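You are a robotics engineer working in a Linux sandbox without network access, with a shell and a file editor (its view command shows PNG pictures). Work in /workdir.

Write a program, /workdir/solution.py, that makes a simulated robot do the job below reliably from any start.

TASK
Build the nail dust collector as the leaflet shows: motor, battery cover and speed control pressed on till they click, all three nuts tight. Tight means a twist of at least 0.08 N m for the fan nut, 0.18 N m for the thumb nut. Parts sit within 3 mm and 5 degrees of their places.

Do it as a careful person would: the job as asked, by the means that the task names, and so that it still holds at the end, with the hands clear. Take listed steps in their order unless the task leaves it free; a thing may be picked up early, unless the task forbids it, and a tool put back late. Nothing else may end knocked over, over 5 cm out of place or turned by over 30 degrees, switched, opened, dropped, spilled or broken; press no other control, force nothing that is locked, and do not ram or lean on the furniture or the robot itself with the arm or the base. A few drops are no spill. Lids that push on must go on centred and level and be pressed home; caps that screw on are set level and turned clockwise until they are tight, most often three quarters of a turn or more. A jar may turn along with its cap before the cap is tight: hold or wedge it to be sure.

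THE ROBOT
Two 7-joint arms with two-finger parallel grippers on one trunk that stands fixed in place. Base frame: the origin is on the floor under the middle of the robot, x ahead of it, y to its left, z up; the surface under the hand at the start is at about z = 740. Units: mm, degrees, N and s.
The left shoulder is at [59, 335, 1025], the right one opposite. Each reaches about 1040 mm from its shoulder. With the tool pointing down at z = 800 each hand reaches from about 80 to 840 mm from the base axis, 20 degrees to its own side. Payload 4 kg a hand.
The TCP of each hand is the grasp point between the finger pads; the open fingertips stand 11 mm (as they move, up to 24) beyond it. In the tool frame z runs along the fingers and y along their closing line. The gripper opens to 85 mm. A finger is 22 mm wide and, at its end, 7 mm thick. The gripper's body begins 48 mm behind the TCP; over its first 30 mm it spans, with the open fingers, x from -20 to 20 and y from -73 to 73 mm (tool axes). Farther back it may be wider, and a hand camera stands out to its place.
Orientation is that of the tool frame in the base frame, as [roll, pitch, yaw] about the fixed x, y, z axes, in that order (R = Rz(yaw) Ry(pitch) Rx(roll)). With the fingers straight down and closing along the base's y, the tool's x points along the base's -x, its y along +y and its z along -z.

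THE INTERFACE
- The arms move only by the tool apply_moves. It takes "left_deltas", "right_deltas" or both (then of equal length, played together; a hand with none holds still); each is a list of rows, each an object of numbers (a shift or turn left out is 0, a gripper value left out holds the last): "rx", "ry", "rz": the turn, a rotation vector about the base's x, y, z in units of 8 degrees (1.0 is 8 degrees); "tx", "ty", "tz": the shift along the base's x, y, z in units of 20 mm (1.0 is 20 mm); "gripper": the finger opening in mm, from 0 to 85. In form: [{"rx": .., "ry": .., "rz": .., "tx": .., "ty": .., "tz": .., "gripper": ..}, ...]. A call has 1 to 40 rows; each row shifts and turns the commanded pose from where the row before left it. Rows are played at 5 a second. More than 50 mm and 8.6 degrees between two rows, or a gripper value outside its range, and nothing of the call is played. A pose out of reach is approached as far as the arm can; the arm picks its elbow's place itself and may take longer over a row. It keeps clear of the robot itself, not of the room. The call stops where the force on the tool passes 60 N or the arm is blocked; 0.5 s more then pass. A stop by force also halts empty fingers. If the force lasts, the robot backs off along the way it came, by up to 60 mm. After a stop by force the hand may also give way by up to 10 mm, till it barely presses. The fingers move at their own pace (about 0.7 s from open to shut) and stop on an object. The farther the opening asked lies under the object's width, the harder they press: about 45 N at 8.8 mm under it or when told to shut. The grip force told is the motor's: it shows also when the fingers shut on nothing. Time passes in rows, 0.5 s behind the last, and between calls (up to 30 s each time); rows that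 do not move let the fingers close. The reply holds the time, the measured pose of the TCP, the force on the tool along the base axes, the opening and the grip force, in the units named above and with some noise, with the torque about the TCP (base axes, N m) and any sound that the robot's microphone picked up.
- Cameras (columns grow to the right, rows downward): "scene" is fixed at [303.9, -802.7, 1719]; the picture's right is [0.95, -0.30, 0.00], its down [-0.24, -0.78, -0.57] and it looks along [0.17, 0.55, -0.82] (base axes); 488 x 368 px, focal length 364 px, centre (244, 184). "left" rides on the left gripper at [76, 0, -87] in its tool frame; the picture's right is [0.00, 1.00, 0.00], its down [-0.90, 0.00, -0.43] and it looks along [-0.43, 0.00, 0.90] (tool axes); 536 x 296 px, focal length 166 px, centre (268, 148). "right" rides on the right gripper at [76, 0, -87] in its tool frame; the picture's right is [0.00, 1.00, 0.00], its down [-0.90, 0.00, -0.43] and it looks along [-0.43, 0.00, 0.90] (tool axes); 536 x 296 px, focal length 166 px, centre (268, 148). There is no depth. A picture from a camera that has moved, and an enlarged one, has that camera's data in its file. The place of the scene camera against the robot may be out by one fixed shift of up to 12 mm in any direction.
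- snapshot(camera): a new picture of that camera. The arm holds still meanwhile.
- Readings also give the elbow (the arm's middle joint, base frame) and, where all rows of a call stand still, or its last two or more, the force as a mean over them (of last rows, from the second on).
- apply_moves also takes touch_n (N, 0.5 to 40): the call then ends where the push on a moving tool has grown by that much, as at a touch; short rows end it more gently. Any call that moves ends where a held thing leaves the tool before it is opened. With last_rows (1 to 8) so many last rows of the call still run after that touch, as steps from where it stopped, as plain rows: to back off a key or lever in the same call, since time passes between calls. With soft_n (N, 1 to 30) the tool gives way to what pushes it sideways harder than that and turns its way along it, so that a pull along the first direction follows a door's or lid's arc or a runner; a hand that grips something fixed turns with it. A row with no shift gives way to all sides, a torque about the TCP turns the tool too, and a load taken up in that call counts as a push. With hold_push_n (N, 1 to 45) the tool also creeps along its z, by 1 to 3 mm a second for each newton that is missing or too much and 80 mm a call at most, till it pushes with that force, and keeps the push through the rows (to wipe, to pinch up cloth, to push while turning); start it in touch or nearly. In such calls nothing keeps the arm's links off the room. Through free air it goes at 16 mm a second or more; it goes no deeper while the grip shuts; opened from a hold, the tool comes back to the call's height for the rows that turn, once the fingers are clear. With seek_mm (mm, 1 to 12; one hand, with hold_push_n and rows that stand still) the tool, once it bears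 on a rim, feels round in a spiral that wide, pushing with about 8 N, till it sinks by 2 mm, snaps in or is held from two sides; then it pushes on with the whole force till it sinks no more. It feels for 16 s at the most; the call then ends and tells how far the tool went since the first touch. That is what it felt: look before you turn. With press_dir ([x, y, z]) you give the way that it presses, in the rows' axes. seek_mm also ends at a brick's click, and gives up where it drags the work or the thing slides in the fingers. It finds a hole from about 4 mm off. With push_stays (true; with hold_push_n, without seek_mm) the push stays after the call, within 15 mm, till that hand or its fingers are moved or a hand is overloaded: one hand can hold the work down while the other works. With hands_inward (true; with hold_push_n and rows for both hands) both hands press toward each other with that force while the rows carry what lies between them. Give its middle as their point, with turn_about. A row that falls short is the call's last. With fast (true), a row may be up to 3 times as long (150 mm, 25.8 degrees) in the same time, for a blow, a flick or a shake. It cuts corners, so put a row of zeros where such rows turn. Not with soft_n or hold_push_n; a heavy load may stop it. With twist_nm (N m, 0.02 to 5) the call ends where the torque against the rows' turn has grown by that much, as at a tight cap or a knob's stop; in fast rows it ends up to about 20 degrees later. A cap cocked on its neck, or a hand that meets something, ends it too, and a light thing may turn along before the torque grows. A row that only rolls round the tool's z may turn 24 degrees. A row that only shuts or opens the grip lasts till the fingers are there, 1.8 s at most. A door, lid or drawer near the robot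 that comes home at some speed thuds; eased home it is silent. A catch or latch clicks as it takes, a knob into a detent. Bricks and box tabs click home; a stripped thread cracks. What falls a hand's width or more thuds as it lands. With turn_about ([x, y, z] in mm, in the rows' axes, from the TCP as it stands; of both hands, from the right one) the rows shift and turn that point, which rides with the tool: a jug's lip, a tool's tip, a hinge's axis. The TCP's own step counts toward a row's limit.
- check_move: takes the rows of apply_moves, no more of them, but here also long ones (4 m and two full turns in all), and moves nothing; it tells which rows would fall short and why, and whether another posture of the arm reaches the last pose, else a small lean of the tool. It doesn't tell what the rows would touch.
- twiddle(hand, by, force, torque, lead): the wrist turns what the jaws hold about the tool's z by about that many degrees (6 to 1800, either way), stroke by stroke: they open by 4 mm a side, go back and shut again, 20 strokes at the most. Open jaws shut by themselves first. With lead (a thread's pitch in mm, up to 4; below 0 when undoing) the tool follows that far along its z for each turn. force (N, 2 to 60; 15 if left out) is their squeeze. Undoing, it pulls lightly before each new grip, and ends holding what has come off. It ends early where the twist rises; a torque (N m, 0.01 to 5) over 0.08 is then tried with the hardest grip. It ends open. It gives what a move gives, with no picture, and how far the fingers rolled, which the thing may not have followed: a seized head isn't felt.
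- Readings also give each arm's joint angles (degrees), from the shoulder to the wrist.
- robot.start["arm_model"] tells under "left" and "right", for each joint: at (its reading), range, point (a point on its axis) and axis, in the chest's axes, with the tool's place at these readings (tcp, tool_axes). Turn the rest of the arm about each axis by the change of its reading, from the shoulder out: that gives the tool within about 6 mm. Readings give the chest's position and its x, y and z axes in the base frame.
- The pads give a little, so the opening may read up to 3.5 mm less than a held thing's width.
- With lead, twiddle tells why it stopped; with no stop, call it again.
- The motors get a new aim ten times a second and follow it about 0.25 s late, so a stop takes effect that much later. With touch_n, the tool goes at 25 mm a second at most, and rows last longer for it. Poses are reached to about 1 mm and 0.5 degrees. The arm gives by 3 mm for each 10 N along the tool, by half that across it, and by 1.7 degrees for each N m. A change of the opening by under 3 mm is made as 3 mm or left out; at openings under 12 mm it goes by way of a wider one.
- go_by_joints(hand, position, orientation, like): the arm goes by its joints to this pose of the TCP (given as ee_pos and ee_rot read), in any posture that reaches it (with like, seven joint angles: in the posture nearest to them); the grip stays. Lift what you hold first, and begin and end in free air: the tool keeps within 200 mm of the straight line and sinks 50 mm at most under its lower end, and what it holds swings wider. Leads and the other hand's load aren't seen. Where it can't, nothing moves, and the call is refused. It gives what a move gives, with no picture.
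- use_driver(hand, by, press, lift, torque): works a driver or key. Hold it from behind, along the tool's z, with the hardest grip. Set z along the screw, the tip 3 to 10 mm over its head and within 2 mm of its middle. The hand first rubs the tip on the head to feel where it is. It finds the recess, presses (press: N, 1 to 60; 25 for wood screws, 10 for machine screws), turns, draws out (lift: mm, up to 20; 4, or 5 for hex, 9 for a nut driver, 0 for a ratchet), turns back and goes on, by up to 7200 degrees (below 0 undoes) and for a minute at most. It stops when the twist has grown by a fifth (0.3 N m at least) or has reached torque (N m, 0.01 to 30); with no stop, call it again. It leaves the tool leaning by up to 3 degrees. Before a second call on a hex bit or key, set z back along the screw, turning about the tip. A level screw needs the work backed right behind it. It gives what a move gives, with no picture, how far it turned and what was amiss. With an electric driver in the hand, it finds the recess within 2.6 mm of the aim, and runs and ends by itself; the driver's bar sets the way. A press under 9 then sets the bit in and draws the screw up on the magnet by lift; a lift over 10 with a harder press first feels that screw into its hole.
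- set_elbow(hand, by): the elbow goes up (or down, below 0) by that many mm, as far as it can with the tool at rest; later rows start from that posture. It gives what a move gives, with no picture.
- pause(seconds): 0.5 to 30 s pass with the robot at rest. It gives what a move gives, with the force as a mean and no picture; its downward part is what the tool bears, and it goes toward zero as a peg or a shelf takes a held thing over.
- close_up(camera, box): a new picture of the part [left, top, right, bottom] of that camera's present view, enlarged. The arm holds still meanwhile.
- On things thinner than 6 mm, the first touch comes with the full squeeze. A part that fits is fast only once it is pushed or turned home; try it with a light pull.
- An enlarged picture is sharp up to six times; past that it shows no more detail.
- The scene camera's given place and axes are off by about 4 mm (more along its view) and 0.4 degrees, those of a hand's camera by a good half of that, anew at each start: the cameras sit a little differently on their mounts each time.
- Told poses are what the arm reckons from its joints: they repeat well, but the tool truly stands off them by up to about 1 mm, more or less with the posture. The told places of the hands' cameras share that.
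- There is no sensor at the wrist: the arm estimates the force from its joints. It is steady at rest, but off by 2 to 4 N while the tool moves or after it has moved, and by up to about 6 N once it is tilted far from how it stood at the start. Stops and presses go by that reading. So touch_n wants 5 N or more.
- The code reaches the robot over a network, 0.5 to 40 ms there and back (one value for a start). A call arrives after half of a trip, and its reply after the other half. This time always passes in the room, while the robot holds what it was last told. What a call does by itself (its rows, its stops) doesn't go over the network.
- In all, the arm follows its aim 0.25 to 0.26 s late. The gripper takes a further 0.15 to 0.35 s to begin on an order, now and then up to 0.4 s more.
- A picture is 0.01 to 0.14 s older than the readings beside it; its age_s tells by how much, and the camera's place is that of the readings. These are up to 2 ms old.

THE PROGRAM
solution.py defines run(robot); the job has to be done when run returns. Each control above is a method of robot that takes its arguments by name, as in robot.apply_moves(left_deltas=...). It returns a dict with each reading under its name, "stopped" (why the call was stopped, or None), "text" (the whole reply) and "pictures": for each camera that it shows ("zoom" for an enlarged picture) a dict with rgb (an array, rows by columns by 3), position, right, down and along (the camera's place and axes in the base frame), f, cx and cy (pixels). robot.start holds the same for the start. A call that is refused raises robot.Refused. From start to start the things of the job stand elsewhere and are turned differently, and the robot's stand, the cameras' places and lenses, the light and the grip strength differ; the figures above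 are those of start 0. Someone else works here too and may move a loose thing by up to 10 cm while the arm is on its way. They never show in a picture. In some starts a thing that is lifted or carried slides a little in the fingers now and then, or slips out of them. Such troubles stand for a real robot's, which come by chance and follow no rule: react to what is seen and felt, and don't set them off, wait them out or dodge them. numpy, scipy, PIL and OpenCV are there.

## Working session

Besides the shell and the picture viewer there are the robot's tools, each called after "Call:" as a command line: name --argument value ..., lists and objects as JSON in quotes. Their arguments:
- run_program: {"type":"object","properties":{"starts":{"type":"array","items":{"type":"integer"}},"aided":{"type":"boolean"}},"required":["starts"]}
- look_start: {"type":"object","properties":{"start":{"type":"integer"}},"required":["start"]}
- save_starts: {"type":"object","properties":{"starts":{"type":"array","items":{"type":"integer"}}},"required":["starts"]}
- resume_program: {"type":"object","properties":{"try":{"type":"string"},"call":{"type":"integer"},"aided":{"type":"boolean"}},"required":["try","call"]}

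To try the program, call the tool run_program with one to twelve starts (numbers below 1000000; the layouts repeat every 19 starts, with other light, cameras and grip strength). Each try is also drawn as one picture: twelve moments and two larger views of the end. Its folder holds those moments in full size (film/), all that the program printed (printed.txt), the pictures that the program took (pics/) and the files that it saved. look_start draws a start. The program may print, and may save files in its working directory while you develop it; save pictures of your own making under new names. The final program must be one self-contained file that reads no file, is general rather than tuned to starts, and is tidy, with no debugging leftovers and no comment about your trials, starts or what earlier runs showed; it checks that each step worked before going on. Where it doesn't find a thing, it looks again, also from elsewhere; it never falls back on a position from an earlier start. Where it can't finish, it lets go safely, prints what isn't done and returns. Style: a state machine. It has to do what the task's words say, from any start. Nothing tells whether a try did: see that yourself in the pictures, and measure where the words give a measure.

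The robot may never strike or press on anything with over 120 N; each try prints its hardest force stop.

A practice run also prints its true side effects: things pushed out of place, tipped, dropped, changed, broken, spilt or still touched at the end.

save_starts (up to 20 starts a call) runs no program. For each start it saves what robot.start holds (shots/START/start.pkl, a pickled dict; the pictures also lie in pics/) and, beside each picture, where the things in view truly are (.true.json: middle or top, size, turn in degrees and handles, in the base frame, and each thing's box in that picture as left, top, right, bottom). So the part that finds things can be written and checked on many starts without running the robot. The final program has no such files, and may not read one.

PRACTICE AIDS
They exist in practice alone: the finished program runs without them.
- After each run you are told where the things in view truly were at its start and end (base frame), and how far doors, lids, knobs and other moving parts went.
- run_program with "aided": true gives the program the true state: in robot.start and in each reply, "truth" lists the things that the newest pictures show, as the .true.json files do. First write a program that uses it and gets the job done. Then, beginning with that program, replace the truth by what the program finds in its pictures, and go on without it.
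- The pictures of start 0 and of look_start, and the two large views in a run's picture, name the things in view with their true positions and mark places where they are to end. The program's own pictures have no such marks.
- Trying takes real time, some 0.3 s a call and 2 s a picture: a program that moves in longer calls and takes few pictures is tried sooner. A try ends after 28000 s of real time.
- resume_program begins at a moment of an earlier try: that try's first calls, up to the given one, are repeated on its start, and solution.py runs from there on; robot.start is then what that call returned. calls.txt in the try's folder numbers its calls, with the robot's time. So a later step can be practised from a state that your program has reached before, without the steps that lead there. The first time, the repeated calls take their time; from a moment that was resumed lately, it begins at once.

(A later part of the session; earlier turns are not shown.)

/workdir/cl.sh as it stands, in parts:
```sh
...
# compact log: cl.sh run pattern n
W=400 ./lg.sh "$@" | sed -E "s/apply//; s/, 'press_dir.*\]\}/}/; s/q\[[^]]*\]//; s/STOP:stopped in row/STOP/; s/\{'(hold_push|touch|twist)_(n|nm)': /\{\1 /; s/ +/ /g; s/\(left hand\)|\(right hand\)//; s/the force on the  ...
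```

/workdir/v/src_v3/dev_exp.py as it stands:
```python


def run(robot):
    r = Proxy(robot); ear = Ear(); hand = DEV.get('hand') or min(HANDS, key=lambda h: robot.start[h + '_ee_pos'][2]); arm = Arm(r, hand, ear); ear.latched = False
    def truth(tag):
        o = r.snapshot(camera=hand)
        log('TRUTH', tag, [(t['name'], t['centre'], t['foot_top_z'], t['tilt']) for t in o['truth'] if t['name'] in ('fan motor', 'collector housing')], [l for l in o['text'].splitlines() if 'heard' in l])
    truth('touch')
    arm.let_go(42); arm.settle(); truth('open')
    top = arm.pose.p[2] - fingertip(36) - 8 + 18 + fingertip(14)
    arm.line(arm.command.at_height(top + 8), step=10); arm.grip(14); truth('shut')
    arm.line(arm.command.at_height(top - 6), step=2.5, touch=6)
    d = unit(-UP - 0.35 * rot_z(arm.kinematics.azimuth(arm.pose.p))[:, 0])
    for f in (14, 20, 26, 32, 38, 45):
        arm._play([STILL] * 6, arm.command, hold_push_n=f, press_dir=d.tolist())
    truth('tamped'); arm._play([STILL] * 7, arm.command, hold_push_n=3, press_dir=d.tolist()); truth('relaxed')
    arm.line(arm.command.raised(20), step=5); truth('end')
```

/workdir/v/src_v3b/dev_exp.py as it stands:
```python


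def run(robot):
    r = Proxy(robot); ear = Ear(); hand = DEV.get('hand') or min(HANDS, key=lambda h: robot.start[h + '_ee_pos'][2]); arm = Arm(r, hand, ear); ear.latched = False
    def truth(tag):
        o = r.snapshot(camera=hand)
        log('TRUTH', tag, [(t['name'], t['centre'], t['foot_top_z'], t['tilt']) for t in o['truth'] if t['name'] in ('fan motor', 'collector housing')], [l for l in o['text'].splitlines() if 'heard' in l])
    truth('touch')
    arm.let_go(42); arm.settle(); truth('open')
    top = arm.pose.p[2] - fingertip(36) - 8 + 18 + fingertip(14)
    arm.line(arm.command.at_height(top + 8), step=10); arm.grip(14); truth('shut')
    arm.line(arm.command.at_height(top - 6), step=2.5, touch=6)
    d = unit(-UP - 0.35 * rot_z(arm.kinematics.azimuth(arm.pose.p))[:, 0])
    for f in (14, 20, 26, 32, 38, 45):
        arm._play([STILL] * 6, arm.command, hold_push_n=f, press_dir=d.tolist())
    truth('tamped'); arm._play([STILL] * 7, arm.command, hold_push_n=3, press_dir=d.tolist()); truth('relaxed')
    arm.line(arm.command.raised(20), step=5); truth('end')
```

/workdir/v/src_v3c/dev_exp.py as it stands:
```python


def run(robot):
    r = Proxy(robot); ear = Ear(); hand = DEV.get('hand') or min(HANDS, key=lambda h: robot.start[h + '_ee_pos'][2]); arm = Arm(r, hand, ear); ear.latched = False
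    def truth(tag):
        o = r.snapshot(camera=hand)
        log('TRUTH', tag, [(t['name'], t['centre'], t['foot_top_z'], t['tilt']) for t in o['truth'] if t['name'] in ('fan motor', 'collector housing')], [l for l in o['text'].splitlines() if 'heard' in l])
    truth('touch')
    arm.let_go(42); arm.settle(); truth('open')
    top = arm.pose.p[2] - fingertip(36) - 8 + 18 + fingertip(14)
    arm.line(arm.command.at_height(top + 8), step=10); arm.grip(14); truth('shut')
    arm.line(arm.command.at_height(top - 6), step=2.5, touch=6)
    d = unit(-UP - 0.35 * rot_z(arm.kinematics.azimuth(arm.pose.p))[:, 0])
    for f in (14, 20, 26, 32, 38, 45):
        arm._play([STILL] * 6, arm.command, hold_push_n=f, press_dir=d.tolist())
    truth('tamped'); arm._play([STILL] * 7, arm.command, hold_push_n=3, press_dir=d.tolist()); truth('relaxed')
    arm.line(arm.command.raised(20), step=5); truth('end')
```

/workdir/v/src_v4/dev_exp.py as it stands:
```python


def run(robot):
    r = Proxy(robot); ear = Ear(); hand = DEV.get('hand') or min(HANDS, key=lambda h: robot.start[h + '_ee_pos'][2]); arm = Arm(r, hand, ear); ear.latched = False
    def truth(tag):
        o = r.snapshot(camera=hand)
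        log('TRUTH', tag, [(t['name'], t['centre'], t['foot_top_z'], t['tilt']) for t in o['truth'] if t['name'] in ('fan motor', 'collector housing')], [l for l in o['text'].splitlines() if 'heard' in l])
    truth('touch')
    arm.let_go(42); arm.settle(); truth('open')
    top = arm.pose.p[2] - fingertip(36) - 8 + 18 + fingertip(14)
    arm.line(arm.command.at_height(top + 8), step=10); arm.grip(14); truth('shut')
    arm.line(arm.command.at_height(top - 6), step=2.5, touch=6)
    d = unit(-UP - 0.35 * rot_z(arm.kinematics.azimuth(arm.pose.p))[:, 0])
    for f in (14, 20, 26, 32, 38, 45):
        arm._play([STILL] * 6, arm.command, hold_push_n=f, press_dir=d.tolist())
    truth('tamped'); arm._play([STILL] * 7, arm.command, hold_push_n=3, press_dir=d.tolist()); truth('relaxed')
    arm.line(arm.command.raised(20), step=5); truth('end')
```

```bash
cd /workdir && sed -n 1320,1425p runs/030_start43/log.txt | sed -E "s/apply//; s/, 'press_dir.*\]\}/}/; s/q\[[^]]*\]//; s/STOP:stopped in row/STOP/; s/\{'(hold_push|touch|twist)_(n|nm)': /\{\1 /; s/ +/ /g; s/\(left hand\)|\(right hand\)//; s/the force on the tool changed.*/touch/" | cut -c1-170 | grep -v "zoom\|close_up" | head -90; ls runs/030_start43 runs/030_start43/film
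```

```text
1854.2 MOVE right wrist pad to [ 595. -433.1 815. ] from [ 576.9 -528.8 771. ] lean 48 > 42 w 43 tilt 180 > 90 cpu 1.0
1854.2 == APPROACH @1097 13 wrist pad
1862.5 #1098 r go_by -> [ 570.6 -502.5 897.4] yaw -10.0 ln 24.1 F [-2.2 0.3 -0.1] Mz 0.06 w 85.1/0 
1867.3 #1099 r go_by -> [ 572.6 -535.8 897.4] yaw -120.5 ln 48.1 F [-1.9 0.1 -0.6] Mz -0.20 w 85.1/0 
1868.4 #1100 r 3r d(0.0 0.0 0.0 rz0) -> [ 572.6 -535.8 897.6] yaw -120.5 ln 48.1 F [-2. 0.1 -0.6] Mz -0.20 w 85.1/0 
1868.4 REVIEW ['v195'] cpu 0.1
1868.4 == GRASP @1101 13 wrist pad
1872.5 #1102 r 17r d(0.0 0.0 -81.6 rz0) g55 {touch 10} -> [ 573.2 -536. 815.4] yaw -120.4 ln 48.1 F [-1.6 -0.6 2.9] Mz 0.02 w 55.1/0 
1873.7 #1103 r 3r d(0.0 0.0 0.0 rz0) -> [ 573.2 -536.1 815.6] yaw -120.4 ln 48.1 F [-1.6 -0.6 2.9] Mz 0.03 w 55.1/0 
1873.7 FIT wrist pad v196 sup 0.78 seen 0.47 d [-0.67, -0.76, 0.0] [0.0, 0.0, 0.1] at [ 576.2 -529.5 771. ] yaw 60.0 | truth-fit [-0.2, 0.5, -0.5] tilt 180 yaw 60.0 z [74
1875.1 #1105 r 4r d(-0.7 -0.8 -15.0 rz0) {touch 10} -> [ 571.8 -536.6 800.4] yaw -120.5 ln 48.1 F [-1.7 -0.5 0.8] Mz 0.02 w 55.1/0 
1877.0 #1106 r 7r d(0.0 0.0 -31.4 rz0) {touch 10} -> [ 572.1 -537. 768.3] yaw -120.4 ln 48.1 F [-2.5 -1.2 1.5] Mz -0.16 w 55.1/0 
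1878.6 #1107 r 2r d(0.0 0.0 0.0 rz0) g33 -> [ 572.1 -537. 768.5] yaw -120.4 ln 48.0 F [-2.3 -1.5 2.3] Mz -0.16 w 44.0/46 
1879.7 #1108 r 3r d(0.0 0.0 0.0 rz0) -> [ 572.1 -537. 768.5] yaw -120.4 ln 48.0 F [-2.5 -1.3 1.5] Mz -0.16 w 44.0/46 
1879.7 FIT inhand wrist pad v197 sup 0.96 seen 0.07 d [1.49, 0.0, -0.11] [-0.0, 2.9, 0.0] at [ 575.9 -530.5 769.5] yaw 59.8 | truth-fit [1.5, 2.1, 1.9] tilt 180 yaw 60.0 
1881.1 #1110 r 3r d(0.0 0.0 31.4 rz0) -> [ 571.8 -536.7 800.5] yaw -120.4 ln 48.1 F [-2.8 -1.4 -1.9] Mz -0.10 w 44.0/46 
1881.1 == CARRY @1110 13 wrist pad
1883.0 #1111 r 7r d(0.0 0.0 155.1 rz0) -> [ 572. -536.3 955.5] yaw -119.9 ln 48.0 F [-1.6 -0.8 -0.9] Mz -0.16 w 44.0/45 
1895.0 #1112 r go_by -> [ 594. -430.8 955.8] yaw 122.5 ln 39.4 F [-1.4 -1.6 0.7] Mz -0.10 w 44.0/46 
1896.1 #1113 r 3r d(0.0 0.0 0.0 rz0) -> [ 594.1 -430.9 955.9] yaw 122.5 ln 39.4 F [-1.4 -1.6 0.7] Mz -0.10 w 44.0/46 
1896.1 REVIEW ['v198'] cpu 0.1
1896.1 == SET_DOWN @1114 13 wrist pad
1897.2 #1115 r 2r d(0.0 0.0 -47.0 rz-0) -> [ 593.7 -430.4 908.1] yaw 120.3 ln 42.1 F [-2.1 -3. 2.3] Mz -0.26 w 44.0/47 
1900.3 #1116 r 13r d(0.0 0.0 -63.0 rz0) {touch 10} -> [ 593.8 -430.9 845.6] yaw 120.3 ln 42.0 F [-2. -0.7 3. ] Mz -0.27 w 44.0/47 
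1901.5 #1117 r 3r d(0.0 0.0 0.0 rz0) -> [ 594.2 -430.8 846.2] yaw 120.3 ln 42.0 F [-2. -0.7 3.1] Mz -0.27 w 44.0/46 
1901.5 FIT inhand wrist pad v199 sup 0.94 seen 0.07 d [-1.52, 0.0, -0.07] [0.0, -2.3, 0.0] at [ 595.5 -433. 837.7] yaw 107.3 | truth-fit [-0.7, -0.4, -0.9] tilt 90 yaw 11
1901.5 FIT inhand wrist pad v199 sup 0.94 seen 0.07 d [-1.56, 0.0, -0.12] [-0.0, -2.4, 0.0] at [ 595.5 -433. 837.7] yaw 105.4 | truth-fit [-0.7, -0.4, -0.9] tilt 90 yaw 1
1901.5 SLIDE wrist pad False [-1.52, -0.0, -0.07] [-0.0, -2.3, 0.0]
1902.7 #1119 r 3r d(-0.2 -0.1 -12.0 rz0) {touch 10} -> [ 594.1 -430.7 834.1] yaw 120.3 ln 42.0 F [-3.4 -1.3 2.3] Mz -0.34 w 44.0/46 
1904.9 #1120 r 9r d(0.0 0.0 -18.0 rz0) {touch 6} -> [ 594. -430.7 824.2] yaw 120.3 ln 42.0 F [-2.4 -1.9 2. ] Mz -0.29 w 44.0/46 STOP 8 : touch
1905.7 #1121 r 1r d(0.0 0.0 0.0 rz0) -> [ 594.1 -430.7 824.2] yaw 120.3 ln 42.0 F [-2.6 -2.1 2.4] Mz -0.29 w 44.0/46 
1907.0 #1122 r 2r d(0.0 0.0 0.0 rz0) g55 -> [ 594.1 -430.7 824.2] yaw 120.3 ln 42.0 F [-2.4 -2. 2. ] Mz -0.30 w 54.8/0 
1908.8 #1123 r 6r d(0.0 0.0 70.0 rz0) -> [ 593.4 -430.7 894.7] yaw 120.3 ln 42.0 F [-0.6 -3.8 -0.5] Mz -0.38 w 54.8/0 
1908.8 == PLAN @1123 13 wrist pad
1908.8 == EXAMINE @1123 13 wrist pad
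1910.1 #1124 r 2r d(0.0 0.0 0.0 rz0) g85 -> [ 593.4 -430.8 894.8] yaw 120.3 ln 42.0 F [-0.7 -3.8 -0.5] Mz -0.39 w 84.7/0 
1911.1 #1125 r 2r d(0.0 0.0 40.8 rz0) -> [ 594.4 -431.2 935.3] yaw 122.5 ln 39.4 F [-0.1 -0.8 -1.3] Mz -0.06 w 84.7/0 
1924.3 #1126 r go_by -> [ 549.3 -465.6 935.4] yaw -129.5 ln 0.4 F [-0.9 -0.5 0.1] Mz -0.20 w 84.7/0 
1925.4 #1127 r 3r d(0.0 0.0 0.0 rz0) -> [ 549.3 -465.6 935.3] yaw -129.5 ln 0.4 F [-1. -0.6 0.1] Mz -0.19 w 84.7/0 
1931.9 #1129 r go_by -> [ 646.8 -429.6 935.2] yaw -9.7 ln 0.1 F [-0.8 -0.3 1.4] Mz -0.06 w 84.7/0 
1933.1 #1130 r 3r d(0.0 0.0 0.0 rz0) -> [ 646.8 -429.7 935.2] yaw -9.7 ln 0.1 F [-0.8 -0.2 1.4] Mz -0.07 w 84.7/0 
1939.5 #1132 r go_by -> [ 566.4 -363.7 935.7] yaw 110.2 ln 0.2 F [ 0.7 -0.5 0.3] Mz -0.03 w 84.7/0 
1940.7 #1133 r 3r d(0.0 0.0 0.0 rz0) -> [ 566.5 -363.7 935.6] yaw 110.1 ln 0.1 F [ 0.7 -0.5 0.4] Mz -0.02 w 84.7/0 
1940.7 MADE wrist pad ['v200', 'v201', 'v202'] guess [ 587.2 -419.7 815. ] t90 -> [ 543.2 -345.1 755.5] t180 | truth e0.6 t180 z[740.0, 771.0] cpu 3
1940.7 == PLAN @1134 13 wrist pad
1940.7 == EXAMINE @1134 13 wrist pad
1944.4 #1135 r 2r d(0.0 0.0 0.0 rz0) g85 -> [ 566.5 -363.7 935.6] yaw 110.1 ln 0.1 F [ 0.6 -0.4 0.4] Mz -0.03 w 84.7/0 
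1956.6 #1136 r go_by -> [ 511.7 -395.9 897.2] yaw -121.6 ln 0.3 F [-1. 1.7 -0.5] Mz -0.15 w 84.7/0 
1957.7 #1137 r 3r d(0.0 0.0 0.0 rz0) -> [ 511.7 -396. 897.3] yaw -121.6 ln 0.3 F [-1. 1.6 -0.5] Mz -0.15 w 84.7/0 
1964.2 #1139 r go_by -> [ 603.4 -347.3 897. ] yaw -2.1 ln 0.1 F [-1. 1.1 0.8] Mz -0.07 w 84.7/0 
1965.3 #1140 r 3r d(0.0 0.0 0.0 rz0) -> [ 603.4 -347.3 897.1] yaw -2.1 ln 0.1 F [-0.9 1.1 0.7] Mz -0.07 w 84.7/0 
1971.8 #1142 r go_by -> [ 514.6 -292.1 897.2] yaw 118.2 ln 0.2 F [ 0.1 -0.8 -0.1] Mz -0.05 w 84.7/0 
1972.9 #1143 r 3r d(0.0 0.0 0.0 rz0) -> [ 514.6 -292.1 897.2] yaw 118.1 ln 0.2 F [ 0.1 -0.8 -0.3] Mz -0.05 w 84.7/0 
1972.9 MADE wrist pad ['v203', 'v204', 'v205'] guess [ 543.2 -345.1 755.5] t180 -> [ 543.5 -344.9 755.5] t180 | truth e0.7 t180 z[740.0, 771.0] cpu 3
1972.9 == PLAN @1144 13 wrist pad
1972.9 MOVE right wrist pad to [ 570. -383.1 815. ] from [ 543.5 -344.9 771. ] lean 48 > 42 w 43 tilt 180 > 90 cpu 3.3
1972.9 == APPROACH @1144 13 wrist pad
1984.2 #1145 r go_by -> [ 532. -322.6 897.4] yaw 28.4 ln 23.8 F [-1.5 1.5 1.4] Mz -0.01 w 84.7/0 
1988.6 #1146 r go_by -> [ 548.6 -351.4 897.1] yaw -56.6 ln 48.2 F [-2.6 -0.4 1.3] Mz -0.20 w 84.7/0 
1989.7 #1147 r 3r d(0.0 0.0 0.0 rz0) -> [ 548.5 -351.4 897.3] yaw -56.5 ln 48.2 F [-2.7 -0.5 1.4] Mz -0.19 w 84.7/0 
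1989.7 REVIEW ['v206'] cpu 0.1
1989.7 == GRASP @1148 13 wrist pad
1993.8 #1149 r 17r d(0.0 0.0 -81.6 rz0) g55 {touch 10} -> [ 548.2 -351.4 815.4] yaw -56.5 ln 48.2 F [-2.4 -1.1 3.9] Mz -0.38 w 54.8/0 
1995.0 #1150 r 3r d(0.0 0.0 0.0 rz0) -> [ 548.2 -351.4 815.6] yaw -56.5 ln 48.2 F [-2.3 -1.2 3.9] Mz -0.37 w 54.8/0 
1995.0 FIT wrist pad v207 sup 0.69 seen 0.47 d [-0.82, 1.47, 0.0] [-0.0, 0.0, -0.1] at [ 542.6 -343.4 771. ] yaw -56.4 | truth-fit [0.4, -1.6, -0.5] tilt 180 yaw -57.0 z 
1996.4 #1152 r 4r d(-0.8 1.5 -15.0 rz-0) {touch 10} -> [ 547.6 -350.3 800.2] yaw -56.6 ln 48.2 F [-0.8 -2. 2.7] Mz -0.12 w 54.8/0 
1998.3 #1153 r 7r d(0.0 0.0 -31.4 rz0) {touch 10} -> [ 547.3 -350.4 768.9] yaw -56.5 ln 48.2 F [-2.2 0.3 2.5] Mz -0.18 w 54.8/0 
1999.7 #1154 r 2r d(0.0 0.0 0.0 rz0) g33 -> [ 547.3 -350.4 768.9] yaw -56.5 ln 48.2 F [-2.1 0.2 2.5] Mz -0.19 w 44.0/46 
2000.8 #1155 r 3r d(0.0 0.0 0.0 rz0) -> [ 547.3 -350.4 768.9] yaw -56.5 ln 48.2 F [-2.2 0.3 2.5] Mz -0.18 w 44.0/47 
2000.8 FIT inhand wrist pad v208 sup 0.77 seen 0.07 d [1.7, 0.0, 0.08] [-0.0, 2.3, 0.0] at [ 543.2 -344.2 769.4] yaw -56.4 | truth-fit [-0.5, -0.3, 2.1] tilt 180 yaw -57.
2002.0 #1157 r 3r d(0.0 0.0 31.4 rz0) -> [ 547.6 -350.4 800.7] yaw -56.5 ln 48.1 F [-1.2 -1.5 -0.4] Mz -0.11 w 44.0/46 
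2002.0 == CARRY @1157 13 wrist pad
2004.0 #1158 r 7r d(0.0 0.0 155.0 rz0) -> [ 547.1 -350.1 954.6] yaw -56.6 ln 48.2 F [-0.4 -1.1 0.5] Mz -0.19 w 44.0/46 
2014.2 #1159 r go_by -> [ 568.7 -381.3 955.8] yaw 119.9 ln 41.9 F [-2.1 -1.1 0.2] Mz -0.13 w 44.0/47 
2015.4 #1160 r 3r d(0.0 0.0 0.0 rz0) -> [ 568.6 -381.4 956. ] yaw 119.9 ln 41.9 F [-2.1 -1.1 0.2] Mz -0.13 w 44.0/46 
2015.4 REVIEW ['v209'] cpu 0.1
2015.4 == SET_DOWN @1161 13 wrist pad
2016.5 #1162 r 2r d(0.0 0.0 -47.0 rz0) -> [ 569.5 -381.4 908.4] yaw 119.9 ln 42.0 F [-1.7 -1.6 2.1] Mz -0.26 w 44.0/47 
2018.6 #1163 r 13r d(0.0 0.0 -63.0 rz0) {touch 10} -> [ 569.5 -381.4 883.7] yaw 119.9 ln 41.9 F [-1.8 0.1 2.6] Mz 0.02 w 44.0/47 STOP 8 : touch
2018.6 !! TROUBLE Trouble the hand met something on its way down
2018.6 == RECOVER @1163 13 wrist pad
2018.6 == CARRY @1163 13 wrist pad
2020.6 #1164 r 3r d(0.0 0.0 71.7 rz0) -> [ 569.3 -381.5 954.2] yaw 119.9 ln 41.9 F [-0.6 1.4 -0.3] Mz 0.15 w 44.0/47 
2029.6 #1165 r go_by -> [ 520.1 -337.4 953.4] yaw -15.7 ln 37.0 F [-0.3 0.1 1. ] Mz -0.14 w 44.0/46 
2038.4 #1166 r go_by -> [ 471.3 -290.5 954.5] yaw -150.0 ln 41.9 F [ 0.2 0.8 -1.3] Mz 0.04 w 44.0/47 
2039.6 #1167 r 3r d(0.0 0.0 0.0 rz0) -> [ 471.3 -290.4 954.8] yaw -150.0 ln 41.8 F [ 0.1 0.8 -1.2] Mz 0.04 w 44.0/47 
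2039.6 REVIEW ['v210'] cpu 0.1
2039.6 == SET_DOWN @1168 13 wrist pad
2040.7 #1169 r 2r d(0.0 0.0 -47.0 rz0) -> [ 470.5 -290.9 907.9] yaw -150.0 ln 41.9 F [0.9 2.2 1.5] Mz -0.02 w 44.0/47 
2042.8 #1170 r 13r d(0.0 0.0 -63.0 rz0) {touch 10} -> [ 471. -290.5 883.5] yaw -150.0 ln 41.8 F [1.4 0.7 1. ] Mz -0.06 w 44.0/47 STOP 8 : touch
runs/030_start43:
calls.txt
exam.pks
film
film.png
fits.pks
jobs.pks
log.txt
pics
printed.txt
shots.pks
solution.py
stock.pks

runs/030_start43/film:
00_0s.png
01_65s.png
02_138s.png
03_238s.png
04_383s.png
05_593s.png
06_809s.png
07_1113s.png
08_1372s.png
09_1692s.png
10_1984s.png
11_2406s.png
```

```bash
cd /workdir && cat sh.py; python3 sh.py 3 1 030_start43:198,199,208,209,210,211; sed -n 1425,1445p runs/030_start43/log.txt | cut -c1-200
```

```text
# sh.py cols scale run:n,n,n ...  -> v/a.png with the recorded fits drawn
from dv import *
KINDS={k.name:k for k in (HOUSING,RACK,LEAFLET,MOTOR,FAN,FAN_NUT,BATTERY,COVER,KNOB,FILTER,GRILLE,THUMB_NUT,PAD)}
def pks(path):
    out=[]
    if not os.path.exists(path): return out
    with open(path,'rb') as f:
        while True:
            try: out.append(pickle.load(f))
            except EOFError: return out
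def shot(s):
    pic=dict(s['pic']); pic['rgb']=cv2.imdecode(np.frombuffer(pic['rgb'],np.uint8),1)
    L=Lens(); L.mount=Pose(*s['mount']); L.hand=s['hand']; v=View(pic,L,s['pos'],s['width']); v.n=s['n']; v.truth=s['truth']; v.tag=s['tag']; return v
if __name__=='__main__':
    ims=[]
    for a in sys.argv[3:]:
        run,ns=a.split(':'); S=pks(f'runs/{run}/shots.pks'); F={f['n']:f for f in pks(f'runs/{run}/fits.pks')}
        for n in ns.split(','):
            raw=n.endswith('r'); n=int(n.rstrip('r')); v=shot(S[n]); f=F.get(n); sc=296/v.rgb.shape[0]
            im=cv2.resize(v.rgb,None,fx=sc,fy=sc,interpolation=cv2.INTER_AREA)
            if f and not raw: im=draw(v,Body(KINDS[f['kind']].shape,Pose(*f['out'])),[Body(KINDS[k].shape,Pose(p,R)) for k,p,R in f['others']],sc,im)
            ims.append(text(im,'%s v%d %s %s'%(run[4:],n,v.tag,'%.2f'%f['support'] if f else '')))
    mont(ims,'v/a.png',int(sys.argv[1]),float(sys.argv[2]))
2060.2    #1179 r go_by   -> [704.4  76.2 954.2] yaw 30.2 ln 42.1 F [-3.1  1.1 -1.4] Mz -0.18 w 44.0/47 q[32 42 -1 78  8 19 -9]  
2061.3    #1180 r apply 3r d(0.0 0.0 0.0 rz0)  -> [704.2  76.3 954.2] yaw 30.2 ln 42.1 F [-3.3  1.  -1.6] Mz -0.18 w 44.0/47 q[32 42 -1 78  8 19 -9]  
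2061.3   REVIEW  ['v212'] cpu 0.1
2061.3 == SET_DOWN @1181 13 wrist pad
2062.4    #1182 r apply 2r d(0.0 0.0 -47.0 rz0)  -> [703.9  76.8 908.5] yaw 30.2 ln 42.2 F [-1.2  0.9  0.5] Mz -0.17 w 44.0/47 q[ 33  45   0  80   8  12 -10]  
2064.8    #1183 r apply 13r d(0.0 0.0 -63.0 rz0) {'touch_n': 10} -> [704.1  77.  881.2] yaw 30.2 ln 42.1 F [-1.3  1.   1.2] Mz -0.13 w 44.0/46 q[ 33  48   1  82   8   9 -10] STOP:stopped in row 9 (rig
2064.8 !! TROUBLE Trouble the hand met something on its way down
2064.8 == RECOVER @1183 13 wrist pad
2064.8 == CARRY @1183 13 wrist pad
2066.3    #1184 r apply 3r d(0.0 0.0 74.2 rz0)  -> [703.2  75.8 955.3] yaw 30.2 ln 42.0 F [-1.2  0.7 -0.1] Mz -0.05 w 44.0/47 q[32 42 -1 78  8 19 -9]  
2068.7    #1185 r go_by   -> [678.4 201.1 955.8] yaw 30.2 ln 42.2 F [-2.1  1.6  0.4] Mz 0.01 w 44.0/46 q[ 44  49   0  62  19  29 -28]  
2069.8    #1186 r apply 3r d(0.0 0.0 0.0 rz0)  -> [678.4 201.1 955.9] yaw 30.2 ln 42.2 F [-1.9  1.5  0.3] Mz 0.03 w 44.0/47 q[ 44  49   0  62  19  29 -28]  
2069.8   REVIEW  ['v213'] cpu 0.1
2069.8 == SET_DOWN @1187 13 wrist pad
2070.9    #1188 r apply 2r d(0.0 0.0 -47.0 rz0)  -> [678.5 201.3 908.4] yaw 30.2 ln 42.3 F [-1.4  1.3 -0.2] Mz -0.07 w 44.0/47 q[ 46  52   3  65  20  23 -30]  
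2073.3    #1189 r apply 13r d(0.0 0.0 -63.0 rz0) {'touch_n': 10} -> [678.9 201.2 881. ] yaw 30.2 ln 42.2 F [-2.9  1.7  0.1] Mz -0.34 w 44.0/47 q[ 46  54   4  66  20  20 -31] STOP:stopped in row 9 (rig
2073.3 !! TROUBLE Trouble the hand met something on its way down
2073.3 == RECOVER @1189 13 wrist pad
2073.3 == CARRY @1189 13 wrist pad
2075.6    #1190 r apply 3r d(0.0 0.0 74.4 rz0)  -> [679.1 200.9 954. ] yaw 30.2 ln 42.1 F [-2.7 -0.2  0.6] Mz -0.05 w 44.0/47 q[ 44  50   1  62  19  29 -27]  
2080.5    #1191 r go_by   -> [507.1 171.9 954.8] yaw 60.1 ln 42.1 F [-1.   0.9  1.2] Mz -0.07 w 44.0/46 q[ 41  32  -2  96 -44  15  56]  
```

View /workdir/v/a.png

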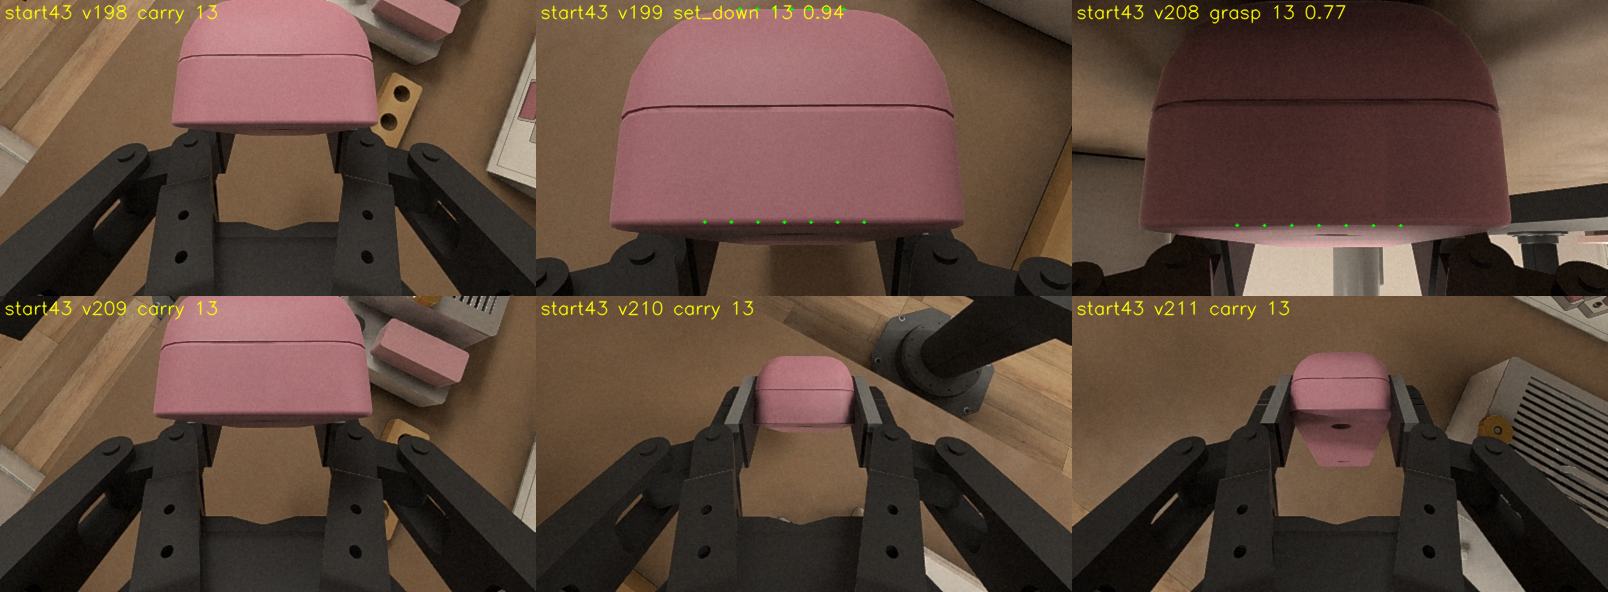

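```bash
cd /workdir && cat exp.py; cat src/dev_exp.py; cat runs/033_start44/log.txt | sed -E "s/apply//; s/, 'press_dir.*\]\}/}/; s/q\[[^]]*\]//; s/STOP:stopped in row/STOP/; s/\{'(hold_push|touch|twist)_(n|nm)': /\{\1 /; s/ +/ /g; s/the force on the tool changed.*/touch/; s/yaw [-0-9.]+ //; s/Mz [-0-9.]+ //" | cut -c1-150 | head -70
```

```text
hold = Pose((589.8, -65.4, 807.3), arm.command.R)
arm.lower(hold.raised(2))
for mode in ('grip', 'tamp', 'grip', 'tamp'):
    arm.trim(hold); arm.trim(hold); arm.hold(25)
    base = arm.command
    for k in range(12):
        arm.line(arm.command.raised(2)); arm.settle()
        if arm.pose.p[2] > hold.p[2] + 3: break
    truth('lifted')
    arm.line(base.raised(-6), step=2, touch=6)
    if mode == 'tamp':
        arm.let_go(33); arm.line(arm.command.raised(20)); arm.grip(8); arm.line(arm.command.raised(-19), step=2.5, touch=6)
    try: job.press_home()
    except Trouble as e: log('NO', mode)
    truth('pressed ' + mode)
    if mode == 'tamp':
        arm.line(arm.command.raised(6)); arm.grip(33); arm.lower(hold.raised(2))
    else: arm.let_go(33)
    truth('open')


def run(robot):
    r = Proxy(robot); job, name = load_job(*DEV['resume'], r); DEV['calls'] = DEV['resume'][1]
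    arm = job.arm
    def truth(tag):
        o = r.snapshot(camera=arm.name)
        log('TRUTH', tag, job.ear.latched, [(t['name'], t['centre'], t['foot_top_z'], t['tilt']) for t in o['truth'] if t['name'] in DEV.get('names', ('fan motor', 'fan nut'))], [l for l in o['text'].splitlines() if 'heard' in l])
    try: exec(open('/workdir/exp.py').read(), dict(globals(), **locals()))
    except Exception: log(traceback.format_exc())
 410.0 #218 l 5r d(0.2 -0.1 -21.0 rz0) {touch 10} -> [589.8 -65.8 806. ] ln 0.1 F [ 2.1 -1.6 -0.2] w 32.6/0 
 411.2 #219 l 3r d(0.0 0.0 0.0 rz0) -> [589.9 -65.7 806.9] ln 0.1 F [ 1.8 -1.6 -0.4] w 32.6/0 
 411.9 #220 l 1r d(-0.1 0.2 0.4 rz0) -> [589.9 -65.7 806.8] ln 0.1 F [ 2.1 -1.5 -0.3] w 32.6/0 
 413.1 #221 l 3r d(0.0 0.0 0.0 rz0) -> [589.9 -65.7 806.8] ln 0.1 F [ 2. -1.6 -0.5] w 32.6/0 
 413.8 #222 l 1r d(-0.1 0.2 0.5 rz0) -> [589.1 -65.2 808.3] ln 0.1 F [ 2.1 -1.3 -0.1] w 32.6/0 
 415.4 #223 l 2r d(0.0 0.0 0.0 rz0) g15 -> [589.4 -64.8 808.1] ln 0.1 F [ 2.8 -0.2 -0.1] w 24.0/44 
 416.3 #224 l 1r d(0.0 0.0 2.0 rz0) -> [589.4 -64.7 808.3] ln 0.1 F [ 2.9 -0.6 -1.5] w 24.0/43 
 417.4 #225 l 3r d(0.0 0.0 0.0 rz0) -> [589.4 -65. 809.7] ln 0.2 F [ 4.1 0. -2.1] w 24.0/43 
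 418.2 #226 l 1r d(0.0 0.0 2.0 rz0) -> [589.4 -64.8 811.2] ln 0.2 F [ 3. 0.2 -2.3] w 24.0/44 
 419.3 #227 l 3r d(0.0 0.0 0.0 rz0) -> [589.4 -64.8 811.1] ln 0.1 F [ 2.9 0. -1.8] w 24.0/43 
 419.3 TRUTH lifted False [('fan motor', [590.0, -66.0, 771.0], [749.0, 794.0], 0), ('fan nut', [590.0, -66.0, 792.0], [786.0, 798.0], 0)] []
 420.9 #229 l 5r d(0.0 0.0 -10.0 rz0) {touch 6} -> [590. -65.2 809.2] ln 0.1 F [ 2.5 -0.3 0.2] w 24.0/44 STOP 5 (left hand): touch
 422.9 #230 l 7r d(0.0 0.0 0.0 rz0) {hold_push 12} -> [589.4 -64.6 808.9] ln 0.5 F [ 2.2 -0.5 12.1] w 24.0/44 
 424.8 #231 l 7r d(0.6 -0.6 0.0 rz0) {hold_push 19} -> [589.6 -64.8 808.8] ln 0.7 F [ 2. 0.1 19.7] w 24.0/43 
 426.8 #232 l 7r d(0.4 -0.4 0.0 rz-0) {hold_push 26} -> [589.8 -64.9 808.6] ln 0.4 F [ 2.8 0. 26.6] w 24.0/44 
 428.7 #233 l 7r d(0.2 -0.3 0.0 rz-0) {hold_push 33} -> [589.7 -64.8 805.2] ln 0.1 F [ 3.7 -1. 32.3] w 24.0/43 
 430.7 #234 l 7r d(0.3 -0.4 0.0 rz0) {hold_push 39} -> [589.6 -64.8 805. ] ln 0.3 F [ 2.9 -0.4 40.8] w 24.0/44 
 432.6 #235 l 7r d(0.4 -0.4 0.0 rz0) {hold_push 45} -> [589.5 -64.7 805. ] ln 0.4 F [ 2.6 -0.5 47.2] w 24.0/44 
 434.6 #236 l 7r d(0.5 -0.5 0.0 rz0) {hold_push 45} -> [589.7 -65. 805. ] ln 0.0 F [-0.8 2. 48. ] w 24.0/44 
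 436.5 #237 l 7r d(-2.4 2.6 0.0 rz-0) {hold_push 3} -> [589.4 -64.6 805.1] ln 0.3 F [ 4.6 -2.5 2.3] w 24.0/44 
 436.5 NO grip
 436.5 TRUTH pressed grip False [('fan motor', [590.0, -66.0, 768.0], [746.0, 790.0], 0), ('fan nut', [590.0, -65.0, 788.0], [783.0, 794.0], 0)] []
 437.3 #239 l 1r d(0.8 -0.6 3.0 rz0) -> [589.4 -64.6 805.3] ln 0.4 F [ 2.4 -1.9 -1. ] w 24.0/44 
 438.7 #240 l 2r d(0.0 0.0 0.0 rz0) g33 -> [588.9 -64.8 806.9] ln 0.2 F [ 0.8 -1.9 -0.2] w 33.3/0 
 438.7 TRUTH open False [('fan motor', [590.0, -66.0, 769.0], [747.0, 791.0], 0), ('fan nut', [590.0, -66.0, 790.0], [784.0, 795.0], 0)] []
 439.9 #242 l 3r d(0.0 0.0 0.0 rz0) -> [588.9 -64.8 806.9] ln 0.2 F [ 0.9 -2.1 -0.5] w 33.3/0 
 440.6 #243 l 1r d(0.5 -0.4 0.4 rz-0) -> [589.8 -64.8 806.8] ln 0.2 F [ 1. -2. -0.1] w 33.3/0 
 441.8 #244 l 3r d(0.0 0.0 0.0 rz0) -> [589.7 -64.7 806.8] ln 0.1 F [ 1. -2. -0.2] w 33.3/0 
 442.6 #245 l 1r d(0.1 -0.4 0.5 rz0) -> [589.8 -66. 806.8] ln 0.2 F [ 0.7 -2.1 0.1] w 33.3/0 
 444.1 #246 l 2r d(0.0 0.0 0.0 rz0) g15 -> [589.9 -65.5 807.8] ln 0.2 F [ 1.4 -1.6 0.8] w 24.0/42 
 444.9 #247 l 1r d(0.0 0.0 2.0 rz0) -> [589.9 -65.4 808. ] ln 0.2 F [ 1.6 -2. -1.3] w 24.0/42 
 446.0 #248 l 3r d(0.0 0.0 0.0 rz0) -> [589.8 -65.4 809. ] ln 0.2 F [ 1.5 -1.5 -0.9] w 24.0/42 
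 446.8 #249 l 1r d(0.0 0.0 2.0 rz0) -> [590. -65.6 810.9] ln 0.1 F [ 1.1 -1.8 -0.7] w 24.0/41 
 447.9 #250 l 3r d(0.0 0.0 0.0 rz0) -> [590. -65.5 811.1] ln 0.3 F [ 1. -1.6 -0.7] w 24.0/42 
 447.9 TRUTH lifted False [('fan motor', [590.0, -65.0, 773.0], [750.0, 795.0], 0), ('fan nut', [590.0, -65.0, 793.0], [787.0, 799.0], 0)] []
 449.6 #252 l 5r d(0.0 0.0 -10.0 rz0) {touch 6} -> [590.1 -66.2 807.9] ln 0.3 F [ 0.9 -1.4 1.3] w 24.0/42 STOP 5 (left hand): touch
 450.5 #253 l 1r d(0.3 -0.2 1.1 rz0) -> [590.1 -66.1 808.3] ln 0.3 F [ 1.2 -1.4 -0.6] w 24.0/41 
 451.8 #254 l 2r d(0.0 0.0 0.0 rz0) g33 -> [590.2 -66. 808.7] ln 0.3 F [ 1.4 -1.6 0.2] w 33.3/0 
 452.6 #255 l 1r d(0.0 0.0 20.0 rz0) -> [590.4 -65.5 828.9] ln 0.0 F [ 0.9 -0.5 -1.9] w 33.3/0 
 453.9 #256 l 2r d(0.0 0.0 0.0 rz0) g8 -> [590.3 -65.7 828.9] ln 0.0 F [ 1. -0.7 -1.9] w 8.3/0 
 455.9 #257 l 8r d(0.0 0.0 -19.0 rz0) {touch 6} -> [589.8 -66.1 819.8] ln 0.1 F [ 2. -1.8 -0.5] w 8.3/0 STOP 7 (left hand): touch
 457.8 #258 l 7r d(0.0 0.0 0.0 rz-0) {hold_push 12} -> [589.3 -65.3 819.4] ln 0.6 F [ 2.1 -2.1 11. ] w 8.3/0 
 459.8 #259 l 7r d(0.5 -0.8 0.0 rz-0) {hold_push 19} -> [589.5 -65.5 819.3] ln 0.4 F [ 2.1 -1. 19.3] w 8.3/0 
 461.7 #260 l 7r d(0.3 -0.6 0.0 rz0) {hold_push 26} -> [589.2 -65.6 819.2] ln 0.5 F [ 2.5 -1.1 27.1] w 8.3/0 
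 463.7 #261 l 7r d(0.6 -0.5 0.0 rz-0) {hold_push 33} -> [589.3 -65.6 818.4] ln 0.4 F [ 2.8 0. 34.1] w 8.3/1 
 465.6 #262 l 7r d(0.5 -0.5 0.0 rz-0) {hold_push 39} -> [589.3 -65.7 818.4] ln 0.4 F [ 3. -0.3 40.5] w 8.3/0 
 467.6 #263 l 7r d(0.5 -0.4 0.0 rz0) {hold_push 45} -> [589.5 -65.7 818.3] ln 0.2 F [ 2.3 0.4 46.5] w 8.3/0 
 469.5 #264 l 7r d(0.3 -0.4 0.0 rz-0) {hold_push 45} -> [589.5 -65.7 818.3] ln 0.2 F [ 1.9 0.6 47.8] w 8.3/0 
 471.5 #265 l 7r d(-2.7 3.2 0.0 rz-0) {hold_push 3} -> [589.4 -65.6 818.5] ln 0.3 F [ 2.4 -1.6 3.5] w 8.3/0 
 471.5 NO tamp
 471.5 TRUTH pressed tamp False [('fan motor', [591.0, -66.0, 768.0], [746.0, 790.0], 0), ('fan nut', [591.0, -66.0, 788.0], [783.0, 794.0], 0)] []
 472.5 #267 l 1r d(0.0 0.0 6.0 rz0) -> [588.4 -64.5 821. ] ln 0.1 F [ 2.1 -1.4 -1.8] w 8.3/0 
 474.1 #268 l 2r d(0.0 0.0 0.0 rz0) g33 -> [588.4 -64.6 820.9] ln 0.1 F [ 2.1 -1.8 -1.8] w 33.3/0 
 475.2 #269 l 3r d(0.6 -0.4 -13.5 rz0) {touch 10} -> [588.2 -64.4 807.5] ln 0.1 F [ 2.4 -0.2 -0.9] w 33.3/0 
 475.2 TRUTH open False [('fan motor', [591.0, -66.0, 768.0], [746.0, 790.0], 0), ('fan nut', [591.0, -66.0, 788.0], [783.0, 794.0], 0)] []
 476.4 #271 l 3r d(0.0 0.0 0.0 rz0) -> [588.4 -64.5 807.9] ln 0.1 F [ 2.5 -0.2 -0.9] w 33.3/0 
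 477.2 #272 l 1r d(0.8 -0.5 -0.6 rz0) -> [589.7 -65.3 807. ] ln 0.1 F [ 2.3 -0.2 -1.4] w 33.3/0 
 478.3 #273 l 3r d(0.0 0.0 0.0 rz0) -> [589.6 -65.3 807.1] ln 0.1 F [ 2. 0.2 -1.1] w 33.3/0 
 479.1 #274 l 1r d(0.1 -0.1 0.2 rz0) -> [589.6 -65.3 807.1] ln 0.1 F [ 2.2 0.1 -1.6] w 33.3/0 
 480.9 #275 l 2r d(0.0 0.0 0.0 rz0) g15 -> [589.8 -65.1 807.1] ln 0.1 F [ 2.6 -0.2 -1.2] w 24.0/51 
 481.7 #276 l 1r d(0.0 0.0 2.0 rz0) -> [589.6 -65.1 808.5] ln 0.2 F [ 1.9 0.3 -0.7] w 24.0/51 
 482.9 #277 l 3r d(0.0 0.0 0.0 rz0) -> [589.8 -65.3 808.6] ln 0.1 F [ 2.2 0.4 -1.5] w 24.0/51 
 483.6 #278 l 1r d(0.0 0.0 2.0 rz0) -> [589.9 -65.2 810.7] ln 0.1 F [ 1.8 0.4 -1.7] w 24.0/51 
 484.7 #279 l 3r d(0.0 0.0 0.0 rz0) -> [589.9 -65.2 811.2] ln 0.1 F [ 2.3 0.3 -1.7] w 24.0/51 
 484.7 TRUTH lifted False [('fan motor', [590.0, -66.0, 773.0], [750.0, 795.0], 1), ('fan nut', [590.0, -66.0, 793.0], [787.0, 799.0], 1)] []
 486.4 #281 l 5r d(0.0 0.0 -10.0 rz0) {touch 6} -> [590.1 -65.5 808. ] ln 0.2 F [ 1.2 -1.1 -0.3] w 24.0/51 STOP 5 (left hand): touch
 488.3 #282 l 7r d(0.0 0.0 0.0 rz0) {hold_push 12} -> [589.6 -64.8 807.8] ln 0.6 F [ 1.1 -1.9 11.9] w 24.0/50 
 490.3 #283 l 7r d(0.5 -0.7 0.0 rz-0) {hold_push 19} -> [589.7 -65.1 807.6] ln 0.5 F [ 1.1 -1.9 19.8] w 24.0/51 
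 492.2 #284 l 7r d(0.4 -0.4 0.0 rz0) {hold_push 26} -> [589.7 -65.3 807.4] ln 0.5 F [ 1.3 -1.5 26.2] w 24.0/51 
 494.2 #285 l 7r d(0.4 -0.2 0.0 rz-0) {hold_push 33} -> [590.3 -64.8 805.6] ln 0.5 F [ 3. -1.9 32.9] w 24.0/50 heard: snap 
```

```bash
cd /workdir && grep -n "def resting" -A16 src/*.py; grep -n "resting(" src/*.py; for s in 38 39 40 41 42 43 44 45 46 47; do echo -n "$s: "; grep -oE "heard:? ?[a-z, ]*" runs/030_start$s/log.txt | grep -oE "pop|snap|crack" | tr '\n' ' ' | cut -c1-200; echo; done
```

```text
src/c2_detect.py:116:def resting(kind, R):
src/c2_detect.py-117-    """The pose of a thing that is turned so and rests on the table, its middle over the origin."""
src/c2_detect.py-118-    cloud = kind.shape.cloud @ R.T
src/c2_detect.py-119-    return Pose((*-(cloud.min(0) + cloud.max(0))[:2] / 2, TABLE - cloud[:, 2].min()), R)
src/c2_detect.py-120-
src/c2_detect.py-121-
src/c2_detect.py-122-def detect(views, kind, others, least_support):
src/c2_detect.py-123-    """The best match for a thing of this kind that its edges and the other views bear out, or None."""
src/c2_detect.py-124-    charts, best, best_merit = [Chart(view, kind, others) for view in views], None, 0.03
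src/c2_detect.py-125-    for view, chart in zip(views, charts):
src/c2_detect.py-126-        for match in chart.candidates():
src/c2_detect.py-127-            if match.score < 0.3 * match.seen:
src/c2_detect.py-128-                continue
src/c2_detect.py-129-            thing, cell = match.thing, chart.cell
src/c2_detect.py-130-            edges = fit([view], thing, others, thing.play(1.5 * cell + 1, math.degrees(2 * cell / kind.shape.radius)))
src/c2_detect.py-131-            thing.pose = edges.pose
src/c2_detect.py-132-            if edges.support < least_support or edges.seen < 0.35 or thing.gap(others) < -6:
src/c2_detect.py:98:            poses = [resting(kind, rot_z(yaw) @ attitude) for yaw in np.arange(-period / 2, period / 2, step)]
src/c2_detect.py:116:def resting(kind, R):
src/e_plan.py:220:            attitude = resting(kind, turned)
src/f_job.py:107:        as_held = [(0.0, move.grasp, resting(move.part.kind, move.goal.R))]
38: snap pop snap snap snap 

39: snap pop snap snap snap 

40: snap pop snap pop snap pop snap pop snap snap snap 

41: snap snap snap 

42: snap pop snap pop snap snap snap 

43: snap snap snap 

44: snap pop snap pop snap pop snap pop 

45: snap pop snap snap snap 

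46: snap pop snap snap snap 

47: snap pop snap snap snap 
```

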